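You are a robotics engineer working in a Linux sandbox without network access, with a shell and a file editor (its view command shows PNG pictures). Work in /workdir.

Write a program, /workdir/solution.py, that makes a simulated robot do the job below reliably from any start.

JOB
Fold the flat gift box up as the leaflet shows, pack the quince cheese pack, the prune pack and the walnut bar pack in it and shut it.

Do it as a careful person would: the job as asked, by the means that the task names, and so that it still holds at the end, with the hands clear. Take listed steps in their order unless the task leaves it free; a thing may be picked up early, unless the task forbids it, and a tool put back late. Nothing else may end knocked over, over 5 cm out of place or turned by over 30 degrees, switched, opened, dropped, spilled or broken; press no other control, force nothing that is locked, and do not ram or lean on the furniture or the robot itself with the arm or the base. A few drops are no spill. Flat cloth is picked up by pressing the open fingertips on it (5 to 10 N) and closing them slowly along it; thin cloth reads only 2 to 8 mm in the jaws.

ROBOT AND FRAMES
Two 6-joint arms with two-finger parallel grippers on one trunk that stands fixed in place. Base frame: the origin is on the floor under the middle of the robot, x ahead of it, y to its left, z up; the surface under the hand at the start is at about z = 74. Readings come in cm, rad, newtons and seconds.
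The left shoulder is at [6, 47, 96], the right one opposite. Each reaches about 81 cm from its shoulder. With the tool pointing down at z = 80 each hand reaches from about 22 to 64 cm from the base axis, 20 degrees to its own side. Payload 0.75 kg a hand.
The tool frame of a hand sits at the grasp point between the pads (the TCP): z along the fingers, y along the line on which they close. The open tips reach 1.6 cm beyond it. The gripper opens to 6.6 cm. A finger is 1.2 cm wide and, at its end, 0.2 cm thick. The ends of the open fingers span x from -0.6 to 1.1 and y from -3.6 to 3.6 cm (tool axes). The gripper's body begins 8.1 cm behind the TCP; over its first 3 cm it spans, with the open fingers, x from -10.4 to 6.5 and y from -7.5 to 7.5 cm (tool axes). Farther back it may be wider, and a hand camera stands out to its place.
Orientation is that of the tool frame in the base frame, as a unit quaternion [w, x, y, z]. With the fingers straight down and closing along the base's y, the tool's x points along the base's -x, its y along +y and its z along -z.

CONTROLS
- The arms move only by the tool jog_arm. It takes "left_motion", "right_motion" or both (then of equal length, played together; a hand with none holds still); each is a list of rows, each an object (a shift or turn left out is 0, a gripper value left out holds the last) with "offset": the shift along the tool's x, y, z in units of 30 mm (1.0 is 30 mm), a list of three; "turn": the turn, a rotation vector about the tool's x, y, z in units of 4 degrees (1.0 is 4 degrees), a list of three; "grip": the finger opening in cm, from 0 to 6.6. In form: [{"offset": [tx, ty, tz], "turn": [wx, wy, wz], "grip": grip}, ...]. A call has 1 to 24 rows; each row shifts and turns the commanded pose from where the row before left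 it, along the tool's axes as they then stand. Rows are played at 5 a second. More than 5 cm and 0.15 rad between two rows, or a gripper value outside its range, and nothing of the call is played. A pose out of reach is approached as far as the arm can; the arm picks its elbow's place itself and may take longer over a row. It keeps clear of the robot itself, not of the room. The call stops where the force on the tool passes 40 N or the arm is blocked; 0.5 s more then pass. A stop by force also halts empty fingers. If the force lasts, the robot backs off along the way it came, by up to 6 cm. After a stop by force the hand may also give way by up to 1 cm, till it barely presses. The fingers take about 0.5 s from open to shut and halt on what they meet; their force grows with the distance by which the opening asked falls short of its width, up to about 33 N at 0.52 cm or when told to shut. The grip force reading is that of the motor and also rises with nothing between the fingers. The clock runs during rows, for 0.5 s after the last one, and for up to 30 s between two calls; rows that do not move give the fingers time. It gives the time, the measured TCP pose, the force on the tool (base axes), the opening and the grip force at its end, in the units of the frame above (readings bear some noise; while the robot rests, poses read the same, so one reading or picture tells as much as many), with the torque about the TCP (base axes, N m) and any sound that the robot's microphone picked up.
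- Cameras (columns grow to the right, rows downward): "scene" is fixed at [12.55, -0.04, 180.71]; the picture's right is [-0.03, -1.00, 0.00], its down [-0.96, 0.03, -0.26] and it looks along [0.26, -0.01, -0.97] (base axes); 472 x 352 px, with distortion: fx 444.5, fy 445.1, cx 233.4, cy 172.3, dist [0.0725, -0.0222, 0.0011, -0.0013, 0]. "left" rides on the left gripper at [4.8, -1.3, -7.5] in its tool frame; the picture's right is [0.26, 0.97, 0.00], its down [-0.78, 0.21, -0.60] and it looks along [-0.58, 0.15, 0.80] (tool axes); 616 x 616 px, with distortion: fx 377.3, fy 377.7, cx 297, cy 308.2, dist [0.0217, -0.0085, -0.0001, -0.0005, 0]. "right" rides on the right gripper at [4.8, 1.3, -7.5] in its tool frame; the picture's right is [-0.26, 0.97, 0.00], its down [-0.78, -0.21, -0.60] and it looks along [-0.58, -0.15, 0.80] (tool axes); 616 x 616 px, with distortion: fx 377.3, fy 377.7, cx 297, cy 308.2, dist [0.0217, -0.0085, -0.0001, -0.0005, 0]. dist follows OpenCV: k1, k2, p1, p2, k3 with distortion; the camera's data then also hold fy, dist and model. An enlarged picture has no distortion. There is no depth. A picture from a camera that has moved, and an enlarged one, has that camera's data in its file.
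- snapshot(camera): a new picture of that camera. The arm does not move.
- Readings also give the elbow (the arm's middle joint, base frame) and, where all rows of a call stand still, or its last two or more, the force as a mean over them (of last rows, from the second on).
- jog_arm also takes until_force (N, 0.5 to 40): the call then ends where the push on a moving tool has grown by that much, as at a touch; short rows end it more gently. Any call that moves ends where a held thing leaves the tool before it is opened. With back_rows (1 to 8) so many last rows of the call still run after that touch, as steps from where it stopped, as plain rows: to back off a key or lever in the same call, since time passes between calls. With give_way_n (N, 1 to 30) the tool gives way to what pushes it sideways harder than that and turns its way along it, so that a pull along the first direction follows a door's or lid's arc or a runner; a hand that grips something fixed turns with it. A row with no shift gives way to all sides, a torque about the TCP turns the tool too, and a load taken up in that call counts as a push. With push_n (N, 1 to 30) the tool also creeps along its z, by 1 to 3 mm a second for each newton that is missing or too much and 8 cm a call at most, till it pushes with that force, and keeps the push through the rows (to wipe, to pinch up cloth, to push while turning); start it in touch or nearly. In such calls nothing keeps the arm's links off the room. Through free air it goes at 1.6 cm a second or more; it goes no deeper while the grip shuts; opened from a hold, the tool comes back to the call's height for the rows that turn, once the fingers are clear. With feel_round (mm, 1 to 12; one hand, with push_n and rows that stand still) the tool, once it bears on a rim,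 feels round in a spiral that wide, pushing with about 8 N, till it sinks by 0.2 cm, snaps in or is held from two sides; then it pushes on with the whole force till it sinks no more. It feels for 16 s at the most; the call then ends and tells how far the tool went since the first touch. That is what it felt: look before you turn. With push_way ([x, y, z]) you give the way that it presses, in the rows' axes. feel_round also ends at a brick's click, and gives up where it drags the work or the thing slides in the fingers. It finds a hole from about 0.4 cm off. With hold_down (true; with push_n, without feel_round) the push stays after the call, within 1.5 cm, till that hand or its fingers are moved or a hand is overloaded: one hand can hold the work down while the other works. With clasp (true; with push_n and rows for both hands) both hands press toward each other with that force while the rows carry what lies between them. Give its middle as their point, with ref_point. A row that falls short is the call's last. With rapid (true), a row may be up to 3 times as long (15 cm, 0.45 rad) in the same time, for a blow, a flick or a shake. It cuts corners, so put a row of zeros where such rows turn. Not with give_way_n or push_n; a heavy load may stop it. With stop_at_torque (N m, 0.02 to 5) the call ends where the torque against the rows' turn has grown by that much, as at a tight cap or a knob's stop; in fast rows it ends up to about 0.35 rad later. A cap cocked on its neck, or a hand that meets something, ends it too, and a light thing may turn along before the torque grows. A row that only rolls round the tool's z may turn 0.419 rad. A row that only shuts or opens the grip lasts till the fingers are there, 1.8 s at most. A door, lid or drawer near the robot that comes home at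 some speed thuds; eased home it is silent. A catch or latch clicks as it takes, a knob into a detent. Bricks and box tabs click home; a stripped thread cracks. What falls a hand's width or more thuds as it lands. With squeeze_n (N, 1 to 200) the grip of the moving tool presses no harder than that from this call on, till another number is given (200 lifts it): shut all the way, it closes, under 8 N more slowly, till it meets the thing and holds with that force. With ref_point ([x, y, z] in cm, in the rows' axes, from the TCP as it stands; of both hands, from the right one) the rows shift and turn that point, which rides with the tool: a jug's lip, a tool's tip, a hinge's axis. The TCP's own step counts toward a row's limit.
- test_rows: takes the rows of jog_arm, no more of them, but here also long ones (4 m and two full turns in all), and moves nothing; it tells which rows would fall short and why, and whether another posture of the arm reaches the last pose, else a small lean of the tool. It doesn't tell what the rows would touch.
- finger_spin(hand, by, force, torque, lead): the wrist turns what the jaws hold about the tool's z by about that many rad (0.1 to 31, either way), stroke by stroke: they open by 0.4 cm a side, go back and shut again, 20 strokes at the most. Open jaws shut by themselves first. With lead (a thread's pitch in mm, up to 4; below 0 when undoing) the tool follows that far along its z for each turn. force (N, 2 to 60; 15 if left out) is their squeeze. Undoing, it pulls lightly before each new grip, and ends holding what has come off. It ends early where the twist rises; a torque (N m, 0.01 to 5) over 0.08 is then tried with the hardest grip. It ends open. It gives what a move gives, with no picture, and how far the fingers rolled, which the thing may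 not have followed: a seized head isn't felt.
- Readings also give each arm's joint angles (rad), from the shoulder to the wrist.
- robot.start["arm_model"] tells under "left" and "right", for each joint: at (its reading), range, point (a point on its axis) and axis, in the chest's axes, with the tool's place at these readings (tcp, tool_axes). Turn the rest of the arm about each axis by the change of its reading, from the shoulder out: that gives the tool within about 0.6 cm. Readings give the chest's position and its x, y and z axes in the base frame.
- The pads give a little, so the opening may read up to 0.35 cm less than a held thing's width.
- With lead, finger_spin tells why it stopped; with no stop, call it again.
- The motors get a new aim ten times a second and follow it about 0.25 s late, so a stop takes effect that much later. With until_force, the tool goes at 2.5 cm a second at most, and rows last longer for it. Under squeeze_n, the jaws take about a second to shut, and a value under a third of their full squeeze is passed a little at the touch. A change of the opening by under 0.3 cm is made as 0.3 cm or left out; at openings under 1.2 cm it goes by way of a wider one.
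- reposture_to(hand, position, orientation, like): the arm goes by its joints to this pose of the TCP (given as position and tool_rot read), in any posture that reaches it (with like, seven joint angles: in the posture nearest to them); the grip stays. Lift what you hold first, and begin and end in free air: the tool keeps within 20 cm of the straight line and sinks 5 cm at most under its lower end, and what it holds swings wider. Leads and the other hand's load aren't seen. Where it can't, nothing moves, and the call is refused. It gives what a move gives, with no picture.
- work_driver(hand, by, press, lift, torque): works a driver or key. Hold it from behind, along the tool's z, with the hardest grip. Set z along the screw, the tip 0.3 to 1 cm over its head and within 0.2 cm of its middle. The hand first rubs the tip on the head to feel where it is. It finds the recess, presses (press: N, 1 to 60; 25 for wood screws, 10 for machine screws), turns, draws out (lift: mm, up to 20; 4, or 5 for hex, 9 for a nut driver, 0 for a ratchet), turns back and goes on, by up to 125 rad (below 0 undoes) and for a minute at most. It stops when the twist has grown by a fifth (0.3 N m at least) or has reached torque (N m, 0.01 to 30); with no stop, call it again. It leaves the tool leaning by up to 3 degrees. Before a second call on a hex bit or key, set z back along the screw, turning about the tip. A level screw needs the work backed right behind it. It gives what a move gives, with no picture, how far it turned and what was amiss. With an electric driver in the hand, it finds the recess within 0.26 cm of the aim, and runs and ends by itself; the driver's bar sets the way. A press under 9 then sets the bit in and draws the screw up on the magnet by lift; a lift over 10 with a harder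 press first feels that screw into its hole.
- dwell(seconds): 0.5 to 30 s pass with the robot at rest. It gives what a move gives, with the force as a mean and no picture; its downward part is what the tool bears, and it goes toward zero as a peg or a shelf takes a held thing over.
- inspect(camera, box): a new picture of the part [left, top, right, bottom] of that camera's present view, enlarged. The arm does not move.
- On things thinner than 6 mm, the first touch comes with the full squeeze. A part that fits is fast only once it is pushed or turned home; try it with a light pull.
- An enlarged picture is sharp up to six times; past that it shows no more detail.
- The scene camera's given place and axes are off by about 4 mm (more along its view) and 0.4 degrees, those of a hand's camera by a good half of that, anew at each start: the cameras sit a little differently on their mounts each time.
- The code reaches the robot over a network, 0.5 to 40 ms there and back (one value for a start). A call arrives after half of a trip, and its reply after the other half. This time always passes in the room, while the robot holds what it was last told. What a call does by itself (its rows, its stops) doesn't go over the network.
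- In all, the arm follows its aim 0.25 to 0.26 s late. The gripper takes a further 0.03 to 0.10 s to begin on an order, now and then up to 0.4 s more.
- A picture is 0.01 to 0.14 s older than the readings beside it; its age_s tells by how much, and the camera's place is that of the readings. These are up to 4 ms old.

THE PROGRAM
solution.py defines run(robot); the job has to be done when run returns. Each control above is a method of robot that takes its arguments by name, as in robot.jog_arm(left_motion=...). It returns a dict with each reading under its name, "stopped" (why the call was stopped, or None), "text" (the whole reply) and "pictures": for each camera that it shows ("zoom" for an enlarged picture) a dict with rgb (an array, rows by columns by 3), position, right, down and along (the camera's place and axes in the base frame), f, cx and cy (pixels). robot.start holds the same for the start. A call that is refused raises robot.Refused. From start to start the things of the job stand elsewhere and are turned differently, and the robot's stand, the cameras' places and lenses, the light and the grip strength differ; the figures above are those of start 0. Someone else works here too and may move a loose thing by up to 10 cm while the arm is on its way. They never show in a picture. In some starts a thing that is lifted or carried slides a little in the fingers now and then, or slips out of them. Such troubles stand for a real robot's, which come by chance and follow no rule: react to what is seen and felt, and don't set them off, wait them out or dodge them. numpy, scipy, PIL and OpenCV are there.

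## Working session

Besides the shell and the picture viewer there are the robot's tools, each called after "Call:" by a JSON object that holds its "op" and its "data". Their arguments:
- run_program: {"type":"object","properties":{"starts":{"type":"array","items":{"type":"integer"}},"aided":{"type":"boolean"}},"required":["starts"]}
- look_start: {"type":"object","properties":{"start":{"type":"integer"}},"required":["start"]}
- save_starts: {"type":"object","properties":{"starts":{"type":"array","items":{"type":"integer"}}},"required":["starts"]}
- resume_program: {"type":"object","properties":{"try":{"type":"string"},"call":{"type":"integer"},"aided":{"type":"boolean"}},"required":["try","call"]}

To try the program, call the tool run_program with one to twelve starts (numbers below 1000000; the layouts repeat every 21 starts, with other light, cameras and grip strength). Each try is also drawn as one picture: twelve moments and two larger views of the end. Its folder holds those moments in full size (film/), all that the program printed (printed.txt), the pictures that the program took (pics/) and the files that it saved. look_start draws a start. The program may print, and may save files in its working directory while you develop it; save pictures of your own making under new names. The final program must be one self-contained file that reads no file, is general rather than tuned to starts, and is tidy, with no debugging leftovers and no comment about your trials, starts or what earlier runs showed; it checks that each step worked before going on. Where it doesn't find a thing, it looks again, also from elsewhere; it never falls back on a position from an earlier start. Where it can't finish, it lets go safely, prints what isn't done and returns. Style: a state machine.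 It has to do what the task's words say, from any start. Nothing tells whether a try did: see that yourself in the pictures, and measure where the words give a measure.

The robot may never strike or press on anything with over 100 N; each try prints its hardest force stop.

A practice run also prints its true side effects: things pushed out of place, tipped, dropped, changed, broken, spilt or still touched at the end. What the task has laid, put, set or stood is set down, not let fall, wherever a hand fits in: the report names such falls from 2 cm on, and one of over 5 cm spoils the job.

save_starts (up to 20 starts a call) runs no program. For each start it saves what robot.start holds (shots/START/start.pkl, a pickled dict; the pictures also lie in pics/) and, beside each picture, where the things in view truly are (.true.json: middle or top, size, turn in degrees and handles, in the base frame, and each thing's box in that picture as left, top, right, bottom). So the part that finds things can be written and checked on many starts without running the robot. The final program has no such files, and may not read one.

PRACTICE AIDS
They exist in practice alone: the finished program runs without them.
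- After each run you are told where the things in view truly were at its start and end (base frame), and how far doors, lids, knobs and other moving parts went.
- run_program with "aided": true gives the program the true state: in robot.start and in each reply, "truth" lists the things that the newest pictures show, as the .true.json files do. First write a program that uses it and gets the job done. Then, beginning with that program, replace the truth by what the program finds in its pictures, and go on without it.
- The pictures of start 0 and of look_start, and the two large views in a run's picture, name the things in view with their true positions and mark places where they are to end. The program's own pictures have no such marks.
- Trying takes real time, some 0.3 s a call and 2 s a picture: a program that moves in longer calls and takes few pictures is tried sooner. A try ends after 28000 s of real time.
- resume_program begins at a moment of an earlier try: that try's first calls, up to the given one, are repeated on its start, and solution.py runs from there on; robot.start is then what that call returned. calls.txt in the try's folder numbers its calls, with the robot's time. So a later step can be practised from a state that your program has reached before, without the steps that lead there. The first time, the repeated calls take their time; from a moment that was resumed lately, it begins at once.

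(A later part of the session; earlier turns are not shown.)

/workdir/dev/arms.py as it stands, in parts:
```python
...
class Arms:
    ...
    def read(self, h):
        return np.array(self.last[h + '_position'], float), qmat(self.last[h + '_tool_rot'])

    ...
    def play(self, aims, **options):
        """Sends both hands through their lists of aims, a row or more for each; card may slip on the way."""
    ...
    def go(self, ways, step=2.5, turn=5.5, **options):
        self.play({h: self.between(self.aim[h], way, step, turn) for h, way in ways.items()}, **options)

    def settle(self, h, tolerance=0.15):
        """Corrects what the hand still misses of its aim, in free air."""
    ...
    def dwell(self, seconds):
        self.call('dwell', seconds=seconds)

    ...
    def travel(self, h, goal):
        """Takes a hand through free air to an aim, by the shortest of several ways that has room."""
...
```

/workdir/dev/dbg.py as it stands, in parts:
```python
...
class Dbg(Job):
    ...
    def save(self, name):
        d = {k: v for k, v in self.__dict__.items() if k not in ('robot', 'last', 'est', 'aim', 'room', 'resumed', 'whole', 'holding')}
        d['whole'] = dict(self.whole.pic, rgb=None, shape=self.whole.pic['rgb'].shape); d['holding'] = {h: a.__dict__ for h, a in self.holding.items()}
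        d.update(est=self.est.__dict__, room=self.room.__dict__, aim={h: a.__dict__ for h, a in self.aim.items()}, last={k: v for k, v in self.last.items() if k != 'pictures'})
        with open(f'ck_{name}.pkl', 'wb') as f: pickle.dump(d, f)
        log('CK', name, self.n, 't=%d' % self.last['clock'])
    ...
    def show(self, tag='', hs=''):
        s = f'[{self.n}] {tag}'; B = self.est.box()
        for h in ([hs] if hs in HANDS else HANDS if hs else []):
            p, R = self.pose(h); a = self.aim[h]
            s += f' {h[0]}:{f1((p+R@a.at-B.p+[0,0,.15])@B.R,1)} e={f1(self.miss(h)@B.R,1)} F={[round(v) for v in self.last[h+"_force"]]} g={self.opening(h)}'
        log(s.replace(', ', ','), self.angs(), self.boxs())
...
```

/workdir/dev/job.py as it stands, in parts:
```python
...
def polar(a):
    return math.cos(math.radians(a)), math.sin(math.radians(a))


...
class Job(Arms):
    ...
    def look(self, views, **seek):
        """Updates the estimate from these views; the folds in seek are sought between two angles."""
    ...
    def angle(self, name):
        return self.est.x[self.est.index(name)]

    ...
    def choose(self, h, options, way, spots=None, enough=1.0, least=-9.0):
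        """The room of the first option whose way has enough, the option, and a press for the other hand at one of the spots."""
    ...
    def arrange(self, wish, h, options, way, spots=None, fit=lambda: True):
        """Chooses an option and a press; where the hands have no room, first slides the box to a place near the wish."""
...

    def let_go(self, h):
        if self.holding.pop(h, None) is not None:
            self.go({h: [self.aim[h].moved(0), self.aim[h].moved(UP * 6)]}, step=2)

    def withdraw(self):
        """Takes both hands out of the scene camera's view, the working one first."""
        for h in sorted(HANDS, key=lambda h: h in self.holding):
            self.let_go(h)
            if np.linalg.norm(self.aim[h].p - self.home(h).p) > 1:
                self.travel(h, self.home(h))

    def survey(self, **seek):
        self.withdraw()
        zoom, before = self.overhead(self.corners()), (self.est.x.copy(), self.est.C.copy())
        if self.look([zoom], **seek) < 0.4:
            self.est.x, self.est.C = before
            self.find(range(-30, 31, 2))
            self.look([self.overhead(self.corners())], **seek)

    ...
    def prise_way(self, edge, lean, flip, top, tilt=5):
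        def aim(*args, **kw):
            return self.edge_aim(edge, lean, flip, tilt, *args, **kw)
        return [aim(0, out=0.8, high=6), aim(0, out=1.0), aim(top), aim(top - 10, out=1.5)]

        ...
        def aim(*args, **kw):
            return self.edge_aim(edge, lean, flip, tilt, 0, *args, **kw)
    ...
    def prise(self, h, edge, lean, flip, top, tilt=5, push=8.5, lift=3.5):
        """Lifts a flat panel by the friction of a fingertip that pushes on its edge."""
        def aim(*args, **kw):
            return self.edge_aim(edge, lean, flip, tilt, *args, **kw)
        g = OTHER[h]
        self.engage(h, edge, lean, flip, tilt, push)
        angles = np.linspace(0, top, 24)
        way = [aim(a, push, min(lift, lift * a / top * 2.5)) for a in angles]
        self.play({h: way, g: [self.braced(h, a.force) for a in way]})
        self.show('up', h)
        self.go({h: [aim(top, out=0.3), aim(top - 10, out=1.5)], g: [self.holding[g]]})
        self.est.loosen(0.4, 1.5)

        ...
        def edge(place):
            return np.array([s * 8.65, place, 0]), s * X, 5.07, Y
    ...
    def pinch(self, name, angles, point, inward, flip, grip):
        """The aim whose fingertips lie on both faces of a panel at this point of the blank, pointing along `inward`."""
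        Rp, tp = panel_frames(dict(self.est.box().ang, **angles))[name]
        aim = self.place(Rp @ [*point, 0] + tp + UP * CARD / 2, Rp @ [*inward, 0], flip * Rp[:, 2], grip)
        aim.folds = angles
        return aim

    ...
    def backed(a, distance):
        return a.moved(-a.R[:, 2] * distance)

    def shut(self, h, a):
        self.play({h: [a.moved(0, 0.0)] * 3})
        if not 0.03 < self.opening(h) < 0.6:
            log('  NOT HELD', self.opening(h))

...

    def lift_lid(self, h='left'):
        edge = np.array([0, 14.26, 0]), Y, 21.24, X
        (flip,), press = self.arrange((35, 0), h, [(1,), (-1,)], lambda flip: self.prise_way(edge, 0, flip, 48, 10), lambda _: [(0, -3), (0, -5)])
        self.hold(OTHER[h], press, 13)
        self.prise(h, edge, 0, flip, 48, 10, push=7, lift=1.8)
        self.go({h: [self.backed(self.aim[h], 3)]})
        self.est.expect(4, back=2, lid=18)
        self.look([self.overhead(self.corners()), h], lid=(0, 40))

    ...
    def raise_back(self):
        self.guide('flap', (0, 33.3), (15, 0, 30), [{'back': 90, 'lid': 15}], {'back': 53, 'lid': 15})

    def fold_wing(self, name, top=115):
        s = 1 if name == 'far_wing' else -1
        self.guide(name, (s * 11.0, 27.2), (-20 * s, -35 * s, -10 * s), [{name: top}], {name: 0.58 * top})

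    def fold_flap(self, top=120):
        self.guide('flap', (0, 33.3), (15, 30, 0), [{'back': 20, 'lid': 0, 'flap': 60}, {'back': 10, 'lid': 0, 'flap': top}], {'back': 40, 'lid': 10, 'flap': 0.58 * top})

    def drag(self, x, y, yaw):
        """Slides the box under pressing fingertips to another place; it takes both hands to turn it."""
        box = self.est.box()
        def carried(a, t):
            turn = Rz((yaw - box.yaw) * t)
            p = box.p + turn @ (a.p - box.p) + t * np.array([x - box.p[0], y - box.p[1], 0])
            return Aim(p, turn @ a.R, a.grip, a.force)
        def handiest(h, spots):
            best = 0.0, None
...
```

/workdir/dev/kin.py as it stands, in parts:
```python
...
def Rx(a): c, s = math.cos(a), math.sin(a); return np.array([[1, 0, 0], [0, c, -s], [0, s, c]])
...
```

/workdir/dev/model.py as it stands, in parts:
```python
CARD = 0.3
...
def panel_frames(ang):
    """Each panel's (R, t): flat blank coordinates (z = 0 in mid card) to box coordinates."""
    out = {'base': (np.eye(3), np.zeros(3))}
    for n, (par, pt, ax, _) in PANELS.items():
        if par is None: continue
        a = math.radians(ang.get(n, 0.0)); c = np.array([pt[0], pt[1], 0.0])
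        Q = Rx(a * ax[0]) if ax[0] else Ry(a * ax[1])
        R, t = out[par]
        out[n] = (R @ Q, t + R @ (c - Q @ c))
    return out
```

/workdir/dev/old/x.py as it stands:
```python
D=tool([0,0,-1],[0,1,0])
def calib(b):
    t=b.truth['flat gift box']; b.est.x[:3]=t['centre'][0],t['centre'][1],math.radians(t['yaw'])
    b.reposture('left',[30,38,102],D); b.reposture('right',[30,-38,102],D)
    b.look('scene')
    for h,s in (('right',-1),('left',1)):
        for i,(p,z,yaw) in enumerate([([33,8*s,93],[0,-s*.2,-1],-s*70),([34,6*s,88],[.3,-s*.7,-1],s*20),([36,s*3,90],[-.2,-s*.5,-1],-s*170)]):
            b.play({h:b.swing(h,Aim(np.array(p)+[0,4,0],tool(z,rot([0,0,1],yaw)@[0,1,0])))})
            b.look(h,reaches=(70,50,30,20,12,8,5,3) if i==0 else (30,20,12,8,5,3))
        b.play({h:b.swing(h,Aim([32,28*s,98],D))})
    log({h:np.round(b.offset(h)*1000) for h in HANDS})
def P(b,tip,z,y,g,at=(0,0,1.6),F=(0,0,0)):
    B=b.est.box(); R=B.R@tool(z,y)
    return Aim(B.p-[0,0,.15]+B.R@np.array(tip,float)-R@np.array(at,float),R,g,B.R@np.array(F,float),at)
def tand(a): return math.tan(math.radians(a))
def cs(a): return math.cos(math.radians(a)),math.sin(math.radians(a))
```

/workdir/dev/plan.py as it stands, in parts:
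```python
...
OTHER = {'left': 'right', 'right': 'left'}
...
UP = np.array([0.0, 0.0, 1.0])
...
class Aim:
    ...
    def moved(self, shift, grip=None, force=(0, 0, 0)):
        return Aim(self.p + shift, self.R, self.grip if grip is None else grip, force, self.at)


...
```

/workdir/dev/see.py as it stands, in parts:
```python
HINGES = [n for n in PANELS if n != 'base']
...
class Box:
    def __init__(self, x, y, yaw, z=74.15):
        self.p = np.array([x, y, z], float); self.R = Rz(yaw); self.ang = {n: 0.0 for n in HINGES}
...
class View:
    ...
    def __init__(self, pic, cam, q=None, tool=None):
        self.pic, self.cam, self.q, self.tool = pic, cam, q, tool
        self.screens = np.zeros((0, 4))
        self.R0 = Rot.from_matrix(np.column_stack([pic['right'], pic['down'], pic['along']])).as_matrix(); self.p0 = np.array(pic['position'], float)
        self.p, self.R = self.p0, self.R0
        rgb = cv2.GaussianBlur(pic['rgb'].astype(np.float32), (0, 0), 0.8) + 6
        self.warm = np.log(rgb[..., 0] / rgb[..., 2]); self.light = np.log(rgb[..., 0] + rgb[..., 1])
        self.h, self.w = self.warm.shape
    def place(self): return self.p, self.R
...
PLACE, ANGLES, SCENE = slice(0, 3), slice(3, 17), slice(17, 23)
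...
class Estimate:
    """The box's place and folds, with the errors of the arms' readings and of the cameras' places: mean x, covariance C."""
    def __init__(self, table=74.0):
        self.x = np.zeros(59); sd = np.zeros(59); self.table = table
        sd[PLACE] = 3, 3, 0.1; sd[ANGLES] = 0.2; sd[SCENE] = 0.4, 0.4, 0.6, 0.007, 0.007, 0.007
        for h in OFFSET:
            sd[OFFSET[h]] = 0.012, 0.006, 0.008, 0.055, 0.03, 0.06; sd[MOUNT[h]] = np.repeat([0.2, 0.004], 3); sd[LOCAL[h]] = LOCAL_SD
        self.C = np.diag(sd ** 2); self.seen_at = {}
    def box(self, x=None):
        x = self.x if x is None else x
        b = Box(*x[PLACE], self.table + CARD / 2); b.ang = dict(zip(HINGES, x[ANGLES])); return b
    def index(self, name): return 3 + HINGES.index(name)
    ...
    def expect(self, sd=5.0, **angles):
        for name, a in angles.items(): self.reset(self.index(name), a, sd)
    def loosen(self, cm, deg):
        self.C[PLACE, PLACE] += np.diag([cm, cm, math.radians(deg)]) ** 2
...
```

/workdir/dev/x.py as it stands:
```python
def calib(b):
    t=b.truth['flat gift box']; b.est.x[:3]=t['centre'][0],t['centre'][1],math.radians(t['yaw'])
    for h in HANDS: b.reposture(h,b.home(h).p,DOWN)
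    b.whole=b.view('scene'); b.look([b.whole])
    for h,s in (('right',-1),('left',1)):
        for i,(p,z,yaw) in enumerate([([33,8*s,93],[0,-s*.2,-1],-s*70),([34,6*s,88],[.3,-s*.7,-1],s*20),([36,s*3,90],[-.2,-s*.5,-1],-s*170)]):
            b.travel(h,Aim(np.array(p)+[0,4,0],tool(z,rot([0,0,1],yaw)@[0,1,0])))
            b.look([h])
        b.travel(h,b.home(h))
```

Call:
{"op": "resume_program", "data": {"try": "034_start5", "call": 243, "aided": true}}

```text
start 5: the program ran to its end; ended at 589 s after 19 calls; force stops 0; side effects: sweet box is still touched; sweet box flap is still touched; picture: runs/036_start5/film.png
truly, at the start (base frame, cm): flat gift box middle [33.8, 5.1, 74.1], turned -8.0 degrees; quince cheese pack middle [29.9, -26.1, 75.1], turned -164.0 degrees; flat gift box inside top [33.8, 5.3, 74.3], turned -8.0 degrees; prune pack middle [32.3, -41.4, 75.1], turned -73.0 degrees; walnut bar pack middle [42.2, -21.0, 75.0], turned 80.0 degrees; flat gift box front wall middle [32.1, -6.5, 74.1], turned to -0.0 degrees (shut 90.0, open 0.0); flat gift box wall top middle [31.7, -9.3, 74.1], turned to -0.0 degrees (shut 90.0, open 0.0); flat gift box left front ear middle [21.0, -4.9, 74.1], turned to -0.0 degrees (shut 90.0, open 0.0); flat gift box left side middle [22.6, 6.7, 74.1], turned to 0.0 degrees (shut 90.0, open 0.0); flat gift box inner wall middle [31.3, -12.1, 74.1], turned to 0.0 degrees (shut 90.0, open 0.0); flat gift box right front ear middle [43.2, -8.1, 74.1], turned to -0.0 degrees (shut 90.0, open 0.0); flat gift box right side middle [44.9, 3.6, 74.1], turned to 0.0 degrees (shut 90.0, open 0.0); flat gift box back wall middle [35.4, 16.8, 74.1], turned to -0.0 degrees (shut 90.0, open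 0.0); flat gift box left back ear middle [24.3, 18.3, 74.1], turned to 0.0 degrees (shut 90.0, open 0.0); flat gift box right back ear middle [46.5, 15.1, 74.1], turned to 0.0 degrees (shut 90.0, open 0.0); flat gift box lid middle [37.0, 27.9, 74.1], turned to 0.0 degrees (shut 90.0, open 0.0)
truly, at the end (base frame, cm): flat gift box middle [35.7, 5.1, 74.1], turned -3.0 degrees; quince cheese pack middle [29.9, -26.1, 75.1], turned -164.0 degrees; flat gift box inside top [35.7, 5.2, 74.3], turned -3.0 degrees; prune pack middle [32.3, -41.4, 75.1], turned -73.0 degrees; walnut bar pack middle [42.2, -21.0, 75.0], turned 80.0 degrees; flat gift box lid flap middle [36.9, 31.9, 88.9], turned to 6.1 degrees (shut 90.0, open 0.0); flat gift box inner wall middle [35.3, -3.4, 76.8], turned to 92.0 degrees (shut 90.0, open 0.0); flat gift box front wall middle [35.3, -4.1, 76.7], turned to 89.4 degrees (shut 90.0, open 0.0); flat gift box wall top middle [35.3, -3.8, 79.3], turned to 87.2 degrees (shut 90.0, open 0.0); flat gift box left side middle [27.0, 5.4, 76.7], turned to 89.7 degrees (shut 90.0, open 0.0); flat gift box right side middle [44.3, 4.7, 76.7], turned to 89.5 degrees (shut 90.0, open 0.0); flat gift box left back ear middle [30.2, 14.5, 76.7], turned to 82.5 degrees (shut 90.0, open 0.0); flat gift box lid middle [36.5, 25.0, 80.7], turned to 48.7 degrees (shut 90.0, open 0.0); flat gift box right back ear middle [41.9, 13.9, 76.7], turned to 84.3 degrees (shut 90.0, open 0.0); flat gift box back wall middle [36.2, 16.8, 74.1], turned to 0.0 degrees (shut 90.0, open 0.0); flat gift box right lid wing middle [46.7, 24.8, 80.9], turned to 0.2 degrees (shut 90.0, open 0.0)
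truly, parts that move: flat gift box front wall turns from 90 (shut) to 0 (open) degrees: -0 at the start, -0 to 89.4 on the way, 89.4 at the end; flat gift box wall top turns from 90 (shut) to 0 (open) degrees: -0 at the start, -0 to 87.2 on the way, 87.2 at the end; flat gift box left front ear turns from 90 (shut) to 0 (open) degrees: -0 at the start, -0 to -0 on the way, -0 at the end; flat gift box left side turns from 90 (shut) to 0 (open) degrees: 0 at the start, 0 to 89.8 on the way, 89.7 at the end; flat gift box inner wall turns from 90 (shut) to 0 (open) degrees: 0 at the start, 0 to 92 on the way, 92 at the end; flat gift box right front ear turns from 90 (shut) to 0 (open) degrees: -0 at the start, -0 to -0 on the way, -0 at the end; flat gift box right side turns from 90 (shut) to 0 (open) degrees: 0 at the start, 0 to 89.5 on the way, 89.5 at the end; flat gift box back wall turns from 90 (shut) to 0 (open) degrees: -0 at the start, -0 to 2.2 on the way, 0 at the end
```

```bash
cd /workdir/dev; ./l
```

```text
   choose left 1.6 (1,) [-0.0, -3.0, 0.4, -0.0, 0.4, -0.9]
[245] look r 0.75 77 d=[-0.2,-0.5,-0.6]   
[248] look l 0.94 60 d=[-0.2,-0.2,-0.6]   
[250] look l 0.88 46 d=[-0.2,-0.1,-0.5]   
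[251] down l:[0.1,35.7,0.0] e=[0.1,-0.5,-0.0] F=[2,0,4] g=6.59  
[253] in l:[-0.0,35.5,0.1] e=[-0.0,-0.0,0.0] F=[0,12,2] g=6.59  box=35.6,5.1,-2
CK in 254 t=580
[255] up 0.0/3.6/0.0 l:[0.2,35.4,1.6] e=[0.2,-0.1,0.5] F=[5,12,-6] g=6.59 lid=4 
    edge [0.0, 35.46, 1.48]
[256] up 0.0/6.1/0.0 l:[0.3,35.3,2.7] e=[0.3,-0.1,0.5] F=[2,13,-6] g=6.59 lid=6 box=35.7,5.1,-2
    edge [0.0, 35.38, 2.41]
[257] up 0.0/9.2/2.0 l:[0.3,35.0,4.2] e=[0.3,-0.1,0.5] F=[-2,13,-5] g=6.59 lid=9 flap=2 
    edge [0.0, 35.2, 3.69]
[258] up 0.0/12.4/4.2 l:[0.3,34.7,5.8] e=[0.3,-0.2,0.6] F=[0,12,-5] g=6.59 lid=12 flap=4 box=35.7,5.1,-3
    edge [0.0, 34.93, 5.01]
[259] up 2.2/16.5/6.1 l:[0.3,34.1,7.5] e=[0.3,-0.2,0.6] F=[-2,12,-4] g=6.59 back=2 lid=16 flap=6 
    edge [0.0, 34.21, 7.57]
[260] up 0.0/25.3/6.1 l:[0.3,33.2,9.6] e=[0.3,-0.3,0.6] F=[-1,10,-2] g=6.59 back=0 lid=25 
    edge [0.0, 33.25, 9.62]
[261] up 0.0/35.6/6.1 l:[0.3,31.1,12.9] e=[0.3,-0.5,0.7] F=[2,7,-2] g=6.59 lid=36 
    edge [0.0, 31.25, 12.86]
[262] up 0.0/48.7/6.1 l:[0.3,27.8,16.5] e=[0.3,-0.7,0.7] F=[2,5,-1] g=6.59 lid=49 
    edge [0.0, 27.93, 16.38]
```

```bash
cd /workdir/dev; python3 - <<'E'
s=open('job.py').read()
s=s.replace("angles = np.linspace(0, top, 24)\n        way = [aim(a, push, min(lift, lift * a / top * 2.5)) for a in angles]","angles = top * np.linspace(0, 1, 24) ** 1.5\n        way = [aim(a, push, lift * min(1, a * edge[2] / 110)) for a in angles]")
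s=s.replace("self.prise_way(edge, 0, flip, 48, 10)","self.prise_way(edge, 0, flip, 52, 25)").replace("self.prise(h, edge, 0, flip, 48, 10, push=7, lift=1.8)","self.prise(h, edge, 0, flip, 52, 25, push=7, lift=1.5)").replace("back=2, lid=18)","back=0, lid=22)")
open('job.py','w').write(s)
E
cat > e1.py <<'E'
CHEAT=True
def run(robot):
    b = Dbg(robot); b.room.least_y=-4.0
    b.lift_lid(); b.save('lifted')
    b.raise_back(); b.save('back')
    b.fold_wing('far_wing'); b.save('far_wing')
    b.fold_wing('near_wing'); b.save('near_wing')
    b.fold_flap(); b.survey(); b.save('flap')
E
./mk x.py e1.py 34 tray
```

```text
resume 034_start5 call 243
```

Call:
{"op": "resume_program", "data": {"try": "034_start5", "call": 243, "aided": true}}

```text
start 5: the program ran to its end; ended at 588 s after 15 calls; force stops 0; side effects: sweet box is still touched; picture: runs/037_start5/film.png
truly, at the start (base frame, cm): flat gift box middle [33.8, 5.1, 74.1], turned -8.0 degrees; quince cheese pack middle [29.9, -26.1, 75.1], turned -164.0 degrees; flat gift box inside top [33.8, 5.3, 74.3], turned -8.0 degrees; prune pack middle [32.3, -41.4, 75.1], turned -73.0 degrees; walnut bar pack middle [42.2, -21.0, 75.0], turned 80.0 degrees; flat gift box front wall middle [32.1, -6.5, 74.1], turned to -0.0 degrees (shut 90.0, open 0.0); flat gift box wall top middle [31.7, -9.3, 74.1], turned to -0.0 degrees (shut 90.0, open 0.0); flat gift box left front ear middle [21.0, -4.9, 74.1], turned to -0.0 degrees (shut 90.0, open 0.0); flat gift box left side middle [22.6, 6.7, 74.1], turned to 0.0 degrees (shut 90.0, open 0.0); flat gift box inner wall middle [31.3, -12.1, 74.1], turned to 0.0 degrees (shut 90.0, open 0.0); flat gift box right front ear middle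 [43.2, -8.1, 74.1], turned to -0.0 degrees (shut 90.0, open 0.0); flat gift box right side middle [44.9, 3.6, 74.1], turned to 0.0 degrees (shut 90.0, open 0.0); flat gift box back wall middle [35.4, 16.8, 74.1], turned to -0.0 degrees (shut 90.0, open 0.0); flat gift box left back ear middle [24.3, 18.3, 74.1], turned to 0.0 degrees (shut 90.0, open 0.0); flat gift box right back ear middle [46.5, 15.1, 74.1], turned to 0.0 degrees (shut 90.0, open 0.0); flat gift box lid middle [37.0, 27.9, 74.1], turned to 0.0 degrees (shut 90.0, open 0.0)
truly, at the end (base frame, cm): flat gift box middle [35.7, 5.3, 74.1], turned -2.0 degrees; quince cheese pack middle [29.9, -26.1, 75.1], turned -164.0 degrees; flat gift box inside top [35.7, 5.5, 74.3], turned -2.0 degrees; prune pack middle [32.3, -41.4, 75.1], turned -73.0 degrees; walnut bar pack middle [42.2, -21.0, 75.0], turned 80.0 degrees; flat gift box inner wall middle [35.3, -3.2, 76.8], turned to 92.0 degrees (shut 90.0, open 0.0); flat gift box front wall middle [35.3, -3.9, 76.7], turned to 89.4 degrees (shut 90.0, open 0.0); flat gift box wall top middle [35.3, -3.6, 79.3], turned to 87.2 degrees (shut 90.0, open 0.0); flat gift box right front ear middle [41.0, -3.8, 76.7], turned to 89.6 degrees (shut 90.0, open 0.0); flat gift box left side middle [27.0, 5.7, 76.7], turned to 89.7 degrees (shut 90.0, open 0.0); flat gift box right side middle [44.3, 4.9, 76.7], turned to 89.5 degrees (shut 90.0, open 0.0); flat gift box left back ear middle [30.2, 14.7, 76.7], turned to 82.5 degrees (shut 90.0, open 0.0); flat gift box right back ear middle [41.9, 14.1, 76.7], turned to 84.3 degrees (shut 90.0, open 0.0); flat gift box back wall middle [36.2, 17.0, 74.1], turned to 0.0 degrees (shut 90.0, open 0.0); flat gift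 box lid flap middle [37.1, 38.9, 74.2], turned to 0.8 degrees (shut 90.0, open 0.0); flat gift box lid middle [36.6, 28.2, 74.2], turned to -0.0 degrees (shut 90.0, open 0.0)
truly, parts that move: flat gift box front wall turns from 90 (shut) to 0 (open) degrees: -0 at the start, -0 to 89.4 on the way, 89.4 at the end; flat gift box wall top turns from 90 (shut) to 0 (open) degrees: -0 at the start, -0 to 87.2 on the way, 87.2 at the end; flat gift box left front ear turns from 90 (shut) to 0 (open) degrees: -0 at the start, -0 to -0 on the way, -0 at the end; flat gift box left side turns from 90 (shut) to 0 (open) degrees: 0 at the start, 0 to 89.8 on the way, 89.7 at the end; flat gift box inner wall turns from 90 (shut) to 0 (open) degrees: 0 at the start, 0 to 92 on the way, 92 at the end; flat gift box right front ear turns from 90 (shut) to 0 (open) degrees: -0 at the start, -0 to 89.6 on the way, 89.6 at the end; flat gift box right side turns from 90 (shut) to 0 (open) degrees: 0 at the start, 0 to 89.5 on the way, 89.5 at the end; flat gift box back wall turns from 90 (shut) to 0 (open) degrees: -0 at the start, -0 to -0 on the way, 0 at the end
```

```bash
cd /workdir/dev; ./l; ./v w380
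```

```text
   choose left 1.6 (1,) [-0.0, -3.0, 0.4, -0.0, 0.4, -0.9]
[245] look r 0.78 80 d=[-0.2,-0.5,-0.6]   
[248] look l* 0.89 66 d=[0.0,0.0,-0.5]   
[250] look l 0.91 49 d=[-0.0,0.0,-0.4]   
[251] down l:[0.1,35.7,0.1] e=[0.1,-0.5,0.0] F=[2,0,4] g=6.59  
[253] in l:[0.0,35.4,0.1] e=[0.0,-0.1,0.0] F=[5,13,0] g=6.59  
[254] up l:[-0.6,26.0,17.0] e=[-0.6,-1.3,0.3] F=[1,0,-6] g=6.59 flap=1 box=35.7,5.3,-3
[258] look s+l 0.72 386 d=[-0.3,-0.5,-0.7]   box=35.7,5.3,-2
CK lifted 258 t=588
   choose left -7.8 (0, -1) [0.0, -3.0, 0.4, 0.2, 0.4, -0.9]
   place (-0.5, None)
k')
    ~~~~~~~~~~~~^^
  File "solution.py", line 1146, in raise_back
    self.guide('flap', (0, 33.3), (15, 0, 30), [{'back': 90, 'lid': 15}], {'back': 53, 'lid': 15})
    ~~~~~~~~~~^^^^^^^^^^^^^^^^^^^^^^^^^^^^^^^^^^^^^^^^^^^^^^^^^^^^^^^^^^^^^^^^^^^^^^^^^^^^^^^^^^^^
  File "solution.py", line 1127, in guide
    (slant, flip), press = self.arrange((35, 0), h, [(a, f) for a in slants for f in (1, -1)], way, lambda *_: [(0, -3), (0, -5)])
                           ~~~~~~~~~~~~^^^^^^^^^^^^^^^^^^^^^^^^^^^^^^^^^^^^^^^^^^^^^^^^^^^^^^^^^^^^^^^^^^^^^^^^^^^^^^^^^^^^^^^^^^^
  File "solution.py", line 834, in arrange
    raise Setback('no room for the hands')
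<run_path>.Setback: no room for the hands

/workdir/runs/037_start5 [245, 248, 250, 257, 258]
```

```bash
cd /workdir/dev; python3 - <<'E'
s=open('model.py').read()
s=s.replace("    out = {'base': (np.eye(3), np.zeros(3))}\n","    tipped, pivot = Rx(math.radians(ang.get('tilt', 0.0))), np.array([0, -9.31, -CARD / 2])\n    out = {'base': (tipped, pivot - tipped @ pivot)}\n")
open('model.py','w').write(s)
s=open('see.py').read()
s=s.replace("b.ang = dict(zip(HINGES, x[ANGLES])); return b","b.ang = dict(zip(HINGES, x[ANGLES]), tilt=self.tilt); return b").replace("    def __init__(self, table=74.0):\n","    tilt = 0.0\n    def __init__(self, table=74.0):\n")
open('see.py','w').write(s)
s=open('job.py').read()
s=s.replace("self.place(Rp @ [*point, 0] + tp + UP * CARD / 2, Rp @ [*inward, 0]","self.place(Rp @ [*point, 0][:3] + tp + UP * CARD / 2, Rp @ [*inward, 0]")
old=s[s.index("    def lift_lid"):s.index("    def drag(self")]
new='''    def clamps(self, tilts=(0,)):
        """Ways to pinch the double wall from above, at these tilts of the box."""
        for slant in (10, 25, 0):
            for flip in (1, -1):
                c, n = polar(slant)
                yield [self.pinch('front', {'tilt': t}, (0, -10.8, 0.33), (n, c), flip, 4.5) for t in tilts]

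    def clamp(self, tilts=(0,), h='right'):
        """Takes the box by its double wall; gives the hand's aims for these tilts."""
        _, (k,), _ = self.choose(h, [(k,) for k in range(6)], lambda k: list(self.clamps(tilts))[k])
        def aims():
            return list(self.clamps(tilts))[k]
        self.travel(h, self.backed(aims()[0], 6.5))
        self.look([h])
        self.go({h: [aims()[0]]}, step=1.5)
        self.settle(h)
        self.play({h: [aims()[0].moved(0, 0.0)] * 3})
        self.show('clamp', h)
        self.holding[h] = self.aim[h]
        return [a.moved(0, 0.0) for a in aims()]

    def guide(self, name, point, slants, stages, rest, h='left', tilt=0):
        """Pinches a part of the lid and leads it through stages of the folds' angles, holds it at the last, and lets it go at rest."""
        def aim(slant, flip, angles, grip=0.0):
            c, n = polar(slant)
            return self.pinch(name, angles, point, (n, -c), flip, grip)
        def path(slant, flip, marks, n):
            ends = list(itertools.accumulate([{**self.est.box().ang, 'tilt': tilt}] + marks, lambda a, b: {**a, **b}))
            return [aim(slant, flip, {k: a[k] + (b[k] - a[k]) * t for k in a}) for a, b in zip(ends, ends[1:]) for t in np.linspace(0, 1, n + 1)[1:]]
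        def way(slant, flip):
            return [self.backed(aim(slant, flip, {'tilt': tilt}, 5.0), 6)] + path(slant, flip, stages + [rest], 3)
        (slant, flip), _ = self.arrange((35, 0), h, [(a, f) for a in slants for f in (1, -1)], way)
        g = OTHER[h]
        if tilt or g not in self.holding:
            tipping = self.clamp(np.linspace(0, tilt, 13))
        if tilt:
            self.play({g: tipping})
            self.est.tilt = tilt
            self.est.expect(3, back=self.angle('back'))
            self.show('tipped', g)
        self.travel(h, self.backed(aim(slant, flip, {}, 5.5), 6))
        self.look([h])
        self.go({h: [aim(slant, flip, {}, 5.5)]}, step=1.5)
        self.shut(h, self.aim[h])
        self.show('shut', h)
        aims = path(slant, flip, stages + [rest], 12)
        if tilt:
            self.play({h: aims[:12], g: tipping[-2::-1]})
            self.est.tilt, aims = 0.0, aims[12:]
            self.show('level', 'both')
        self.go({h: aims[:-12]}, turn=7)
        self.show(name, h)
        self.dwell(6)
        loose = aims[-1].moved(0, 4.0)
        self.go({h: aims[-12:] + [loose, loose, self.backed(loose, 7)]}, turn=7)
        self.est.loosen(0.3, 1)
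        self.est.expect(5, **{'back': self.angle('back'), 'lid': self.angle('lid'), **rest})
        self.look([h])

    def raise_back(self):
        self.guide('flap', (0, 33.3), (15, 0, 30), [{'tilt': 0, 'back': 33}, {'back': 90, 'lid': 5}], {'back': 53, 'lid': 0}, tilt=20)

    def fold_wing(self, name, top=115):
        s = 1 if name == 'far_wing' else -1
        self.guide(name, (s * 11.0, 27.2), (-20 * s, -35 * s, -10 * s), [{name: top}], {name: 0.58 * top})

    def fold_flap(self, top=120):
        self.guide('flap', (0, 33.3), (15, 30, 0), [{'back': 20, 'flap': 60}, {'back': 10, 'flap': top}], {'back': 40, 'flap': 0.58 * top})

'''
s=s.replace(old,new)
old=s[s.index("    def let_go"):s.index("    def withdraw")]
new='''    def let_go(self, h):
        if self.holding.pop(h, None) is None:
            return
        a = self.aim[h]
        if a.grip == 0:
            self.go({h: [a.moved(0, 4.0)] * 2 + [self.backed(a.moved(0, 4.0), 6.5)]}, step=2)
        else:
            self.go({h: [a.moved(0), a.moved(UP * 6)]}, step=2)

'''
s=s.replace(old,new)
open('job.py','w').write(s)
E
sed -i '/lift_lid/d' e1.py; ./mk x.py e1.py 34 tray
```

```text
resume 034_start5 call 243
```

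Call:
{"op": "resume_program", "data": {"try": "034_start5", "call": 243, "aided": true}}

```text
start 5: the program ran to its end; ended at 700 s after 47 calls; force stops 0; side effects: none; picture: runs/038_start5/film.png
truly, at the start (base frame, cm): flat gift box middle [33.8, 5.1, 74.1], turned -8.0 degrees; quince cheese pack middle [29.9, -26.1, 75.1], turned -164.0 degrees; flat gift box inside top [33.8, 5.3, 74.3], turned -8.0 degrees; prune pack middle [32.3, -41.4, 75.1], turned -73.0 degrees; walnut bar pack middle [42.2, -21.0, 75.0], turned 80.0 degrees; flat gift box front wall middle [32.1, -6.5, 74.1], turned to -0.0 degrees (shut 90.0, open 0.0); flat gift box wall top middle [31.7, -9.3, 74.1], turned to -0.0 degrees (shut 90.0, open 0.0); flat gift box left front ear middle [21.0, -4.9, 74.1], turned to -0.0 degrees (shut 90.0, open 0.0); flat gift box left side middle [22.6, 6.7, 74.1], turned to 0.0 degrees (shut 90.0, open 0.0); flat gift box inner wall middle [31.3, -12.1, 74.1], turned to 0.0 degrees (shut 90.0, open 0.0); flat gift box right front ear middle [43.2, -8.1, 74.1], turned to -0.0 degrees (shut 90.0, open 0.0); flat gift box right side middle [44.9, 3.6, 74.1], turned to 0.0 degrees (shut 90.0, open 0.0); flat gift box back wall middle [35.4, 16.8, 74.1], turned to -0.0 degrees (shut 90.0, open 0.0); flat gift box left back ear middle [24.3, 18.3, 74.1], turned to 0.0 degrees (shut 90.0, open 0.0); flat gift box right back ear middle [46.5, 15.1, 74.1], turned to 0.0 degrees (shut 90.0, open 0.0); flat gift box lid middle [37.0, 27.9, 74.1], turned to 0.0 degrees (shut 90.0, open 0.0)
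truly, at the end (base frame, cm): flat gift box middle [35.6, 5.8, 74.1], turned -2.0 degrees; quince cheese pack middle [29.9, -26.1, 75.1], turned -164.0 degrees; flat gift box inside top [35.6, 5.9, 74.3], turned -2.0 degrees; prune pack middle [32.3, -41.4, 75.1], turned -73.0 degrees; walnut bar pack middle [42.2, -21.0, 75.0], turned 80.0 degrees; flat gift box lid flap middle [36.7, 36.4, 83.1], turned to 67.7 degrees (shut 90.0, open 0.0); flat gift box left lid wing middle [27.3, 28.1, 80.3], turned to 64.8 degrees (shut 90.0, open 0.0); flat gift box lid middle [36.4, 28.0, 78.4], turned to -1.7 degrees (shut 90.0, open 0.0); flat gift box right lid wing middle [45.4, 27.5, 80.3], turned to 65.3 degrees (shut 90.0, open 0.0); flat gift box left back ear middle [30.1, 15.1, 76.7], turned to 84.0 degrees (shut 90.0, open 0.0); flat gift box back wall middle [36.0, 17.3, 75.0], turned to 19.2 degrees (shut 90.0, open 0.0); flat gift box right back ear middle [41.8, 14.6, 76.7], turned to 84.5 degrees (shut 90.0, open 0.0); flat gift box wall top middle [35.3, -3.1, 79.3], turned to 85.2 degrees (shut 90.0, open 0.0); flat gift box left side middle [26.9, 6.1, 76.7], turned to 89.0 degrees (shut 90.0, open 0.0); flat gift box front wall middle [35.3, -3.4, 76.7], turned to 89.5 degrees (shut 90.0, open 0.0); flat gift box inner wall middle [35.3, -2.7, 76.8], turned to 93.9 degrees (shut 90.0, open 0.0)
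truly, parts that move: flat gift box front wall turns from 90 (shut) to 0 (open) degrees: -0 at the start, -0 to 90.4 on the way, 89.5 at the end; flat gift box wall top turns from 90 (shut) to 0 (open) degrees: -0 at the start, -0 to 87.9 on the way, 85.2 at the end; flat gift box left front ear turns from 90 (shut) to 0 (open) degrees: -0 at the start, -0 to 89.6 on the way, 89.6 at the end; flat gift box left side turns from 90 (shut) to 0 (open) degrees: 0 at the start, 0 to 89.8 on the way, 89 at the end; flat gift box inner wall turns from 90 (shut) to 0 (open) degrees: 0 at the start, 0 to 95 on the way, 93.9 at the end; flat gift box right front ear turns from 90 (shut) to 0 (open) degrees: -0 at the start, -0 to 90 on the way, 89.6 at the end; flat gift box right side turns from 90 (shut) to 0 (open) degrees: 0 at the start, 0 to 89.5 on the way, 89.3 at the end; flat gift box back wall turns from 90 (shut) to 0 (open) degrees: -0 at the start, -2.1 to 86.4 on the way, 19.2 at the end
```

```bash
cd /workdir/dev; ./l; ./v w380
```

```text
   choose left 5.1 (15, -1) 
[245] look r* 0.52 55 d=[-0.2,-0.5,-0.6]   
[249] clamp r:[0.1,-8.9,2.0] e=[0.1,-0.1,0.2] F=[-4,-6,4] g=0.85 front=90 inner=93 
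[250] tipped r:[0.1,-9.3,2.4] e=[0.1,0.2,0.6] F=[5,9,-6] g=0.85 back=-2 inner=94 lid=-1 box=35.7,5.0,-2 tilt 20
[252] look l* 0.38 71 d=[-0.2,-0.4,-1.2]   box=35.8,5.0,-2 tilt 20
[254] shut l:[0.3,30.9,13.3] e=[0.3,-0.3,0.2] F=[-5,-2,4] g=0.18 flap=-1 box=35.8,5.0,-3 tilt 20
[255] level l:[0.2,29.3,13.8] e=[0.2,-0.1,0.4] F=[6,2,-7] g=0.18 r:[0.2,-8.5,2.7] e=[0.2,0.2,0.9] F=[-6,-11,2] g=0.81 inner=93 lid=13 flap=-3 top=88 box=35.8,5.6,-2 tilt 2
[256] flap l:[-0.0,7.8,24.9] e=[-0.0,0.3,0.6] F=[-5,10,-4] g=0.18 back=85 near=89 lid=10 box=35.7,5.8,-2 tilt 3
[259] look l* 0.46 88 d=[0.3,-1.2,-1.6] WRONG {inner: 91/94, back: 53/34} back=34 inner=94 near_be=84 lid=-1 flap=0 far_be=85 far=89 top=86 box=35.8,5.8,-2 tilt 1
CK back 259 t=605
   choose left 2.0 (-20, 1) 
[262] look l* 0.30 141 d=[-0.6,-1.3,-0.2]   
[264] shut l:[11.2,23.9,10.3] e=[0.2,-0.4,0.4] F=[12,0,0] g=0.18 near_be=85 lid=-3 
[265] far_wing l:[7.4,22.8,12.5] e=[0.3,-0.2,0.5] F=[10,-2,-5] g=0.18 back=36 lid=-4 far_wing=113 box=35.8,5.9,-2 tilt 2
[268] look l 0.71 201 d=[-0.5,-0.7,-0.5] WRONG {lid: -0/-3} near_be=84 lid=-3 far_wing=65 box=35.7,5.9,-2 tilt 1
CK far_wing 268 t=635
   choose left 1.1 (10, -1) 
[271] look l* 0.39 191 d=[-0.5,-0.7,-0.5]   
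[273] shut l:[-10.8,24.1,10.0] e=[0.2,-0.3,0.1] F=[-1,3,4] g=0.18 near_be=85 near_wing=1 lid=-4 box=35.7,5.8,-2 tilt 1
[274] near_wing l:[-7.1,22.9,12.2] e=[-0.0,-0.1,0.2] F=[-7,0,1] g=0.18 near_be=84 near_wing=112 lid=-5 flap=-12 box=35.6,5.8,-2 tilt 1
[277] look l 0.66 134 d=[-0.4,-0.2,-0.8]  near_wing=65 lid=-3 flap=-1 
CK near_wing 277 t=661
   choose left 2.0 (15, -1) 
[280] look l* 0.59 126 d=[-0.3,-0.3,-0.9]   
[282] shut l:[-0.0,28.8,13.7] e=[-0.0,-0.4,0.1] F=[-4,0,2] g=0.18 lid=-2 
[283] flap l:[0.2,29.9,5.3] e=[0.2,0.1,0.4] F=[-5,8,5] g=0.18 back=13 inner=95 lid=-1 flap=117 box=35.8,5.6,-2 tilt 2
[286] look l* 0.05 4 d=[-0.3,-0.3,-0.9] WRONG {back: 40/20} back=20 inner=94 flap=68 box=35.6,5.8,-2
[290] look s 0.70 379 d=[-0.2,-0.7,-0.3]  back=19 lid=-2 far_be=84 top=85 
CK flap 290 t=699
/workdir/runs/038_start5 [245, 252, 259, 262, 268, 271, 277, 280, 286, 290]
```

```bash
cd /workdir; ls -la dev; wc -l dev/*.py
```

```text
total 124
drwxr-xr-x 3 agent agent  4096 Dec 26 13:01 .
drwxr-xr-x 8 agent agent  4096 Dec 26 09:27 ..
-rw-r--r-- 1 agent agent  8567 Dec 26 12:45 arms.py
-rw-r--r-- 1 agent agent  1681 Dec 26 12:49 base.py
-rw-r--r-- 1 agent agent  4746 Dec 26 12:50 dbg.py
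-rw-r--r-- 1 agent agent   246 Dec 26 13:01 e1.py
-rw-r--r-- 1 agent agent 27018 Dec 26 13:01 job.py
-rw-r--r-- 1 agent agent  2273 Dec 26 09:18 kin.py
-rwxr-xr-x 1 agent agent    47 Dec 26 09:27 l
-rwxr-xr-x 1 agent agent   779 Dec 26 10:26 mk
-rw-r--r-- 1 agent agent  2260 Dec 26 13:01 model.py
-rw-r--r-- 1 agent agent  3200 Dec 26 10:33 off.py
drwxr-xr-x 2 agent agent  4096 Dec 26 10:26 old
-rw-r--r-- 1 agent agent  5230 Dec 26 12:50 plan.py
-rw-r--r-- 1 agent agent 16033 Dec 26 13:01 see.py
-rwxr-xr-x 1 agent agent   559 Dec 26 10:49 tt
-rwxr-xr-x 1 agent agent   748 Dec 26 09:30 v
-rw-r--r-- 1 agent agent   531 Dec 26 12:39 x.py
  187 dev/arms.py
   32 dev/base.py
   62 dev/dbg.py
    7 dev/e1.py
  536 dev/job.py
   40 dev/kin.py
   37 dev/model.py
   68 dev/off.py
  114 dev/plan.py
  258 dev/see.py
    9 dev/x.py
 1350 total
```

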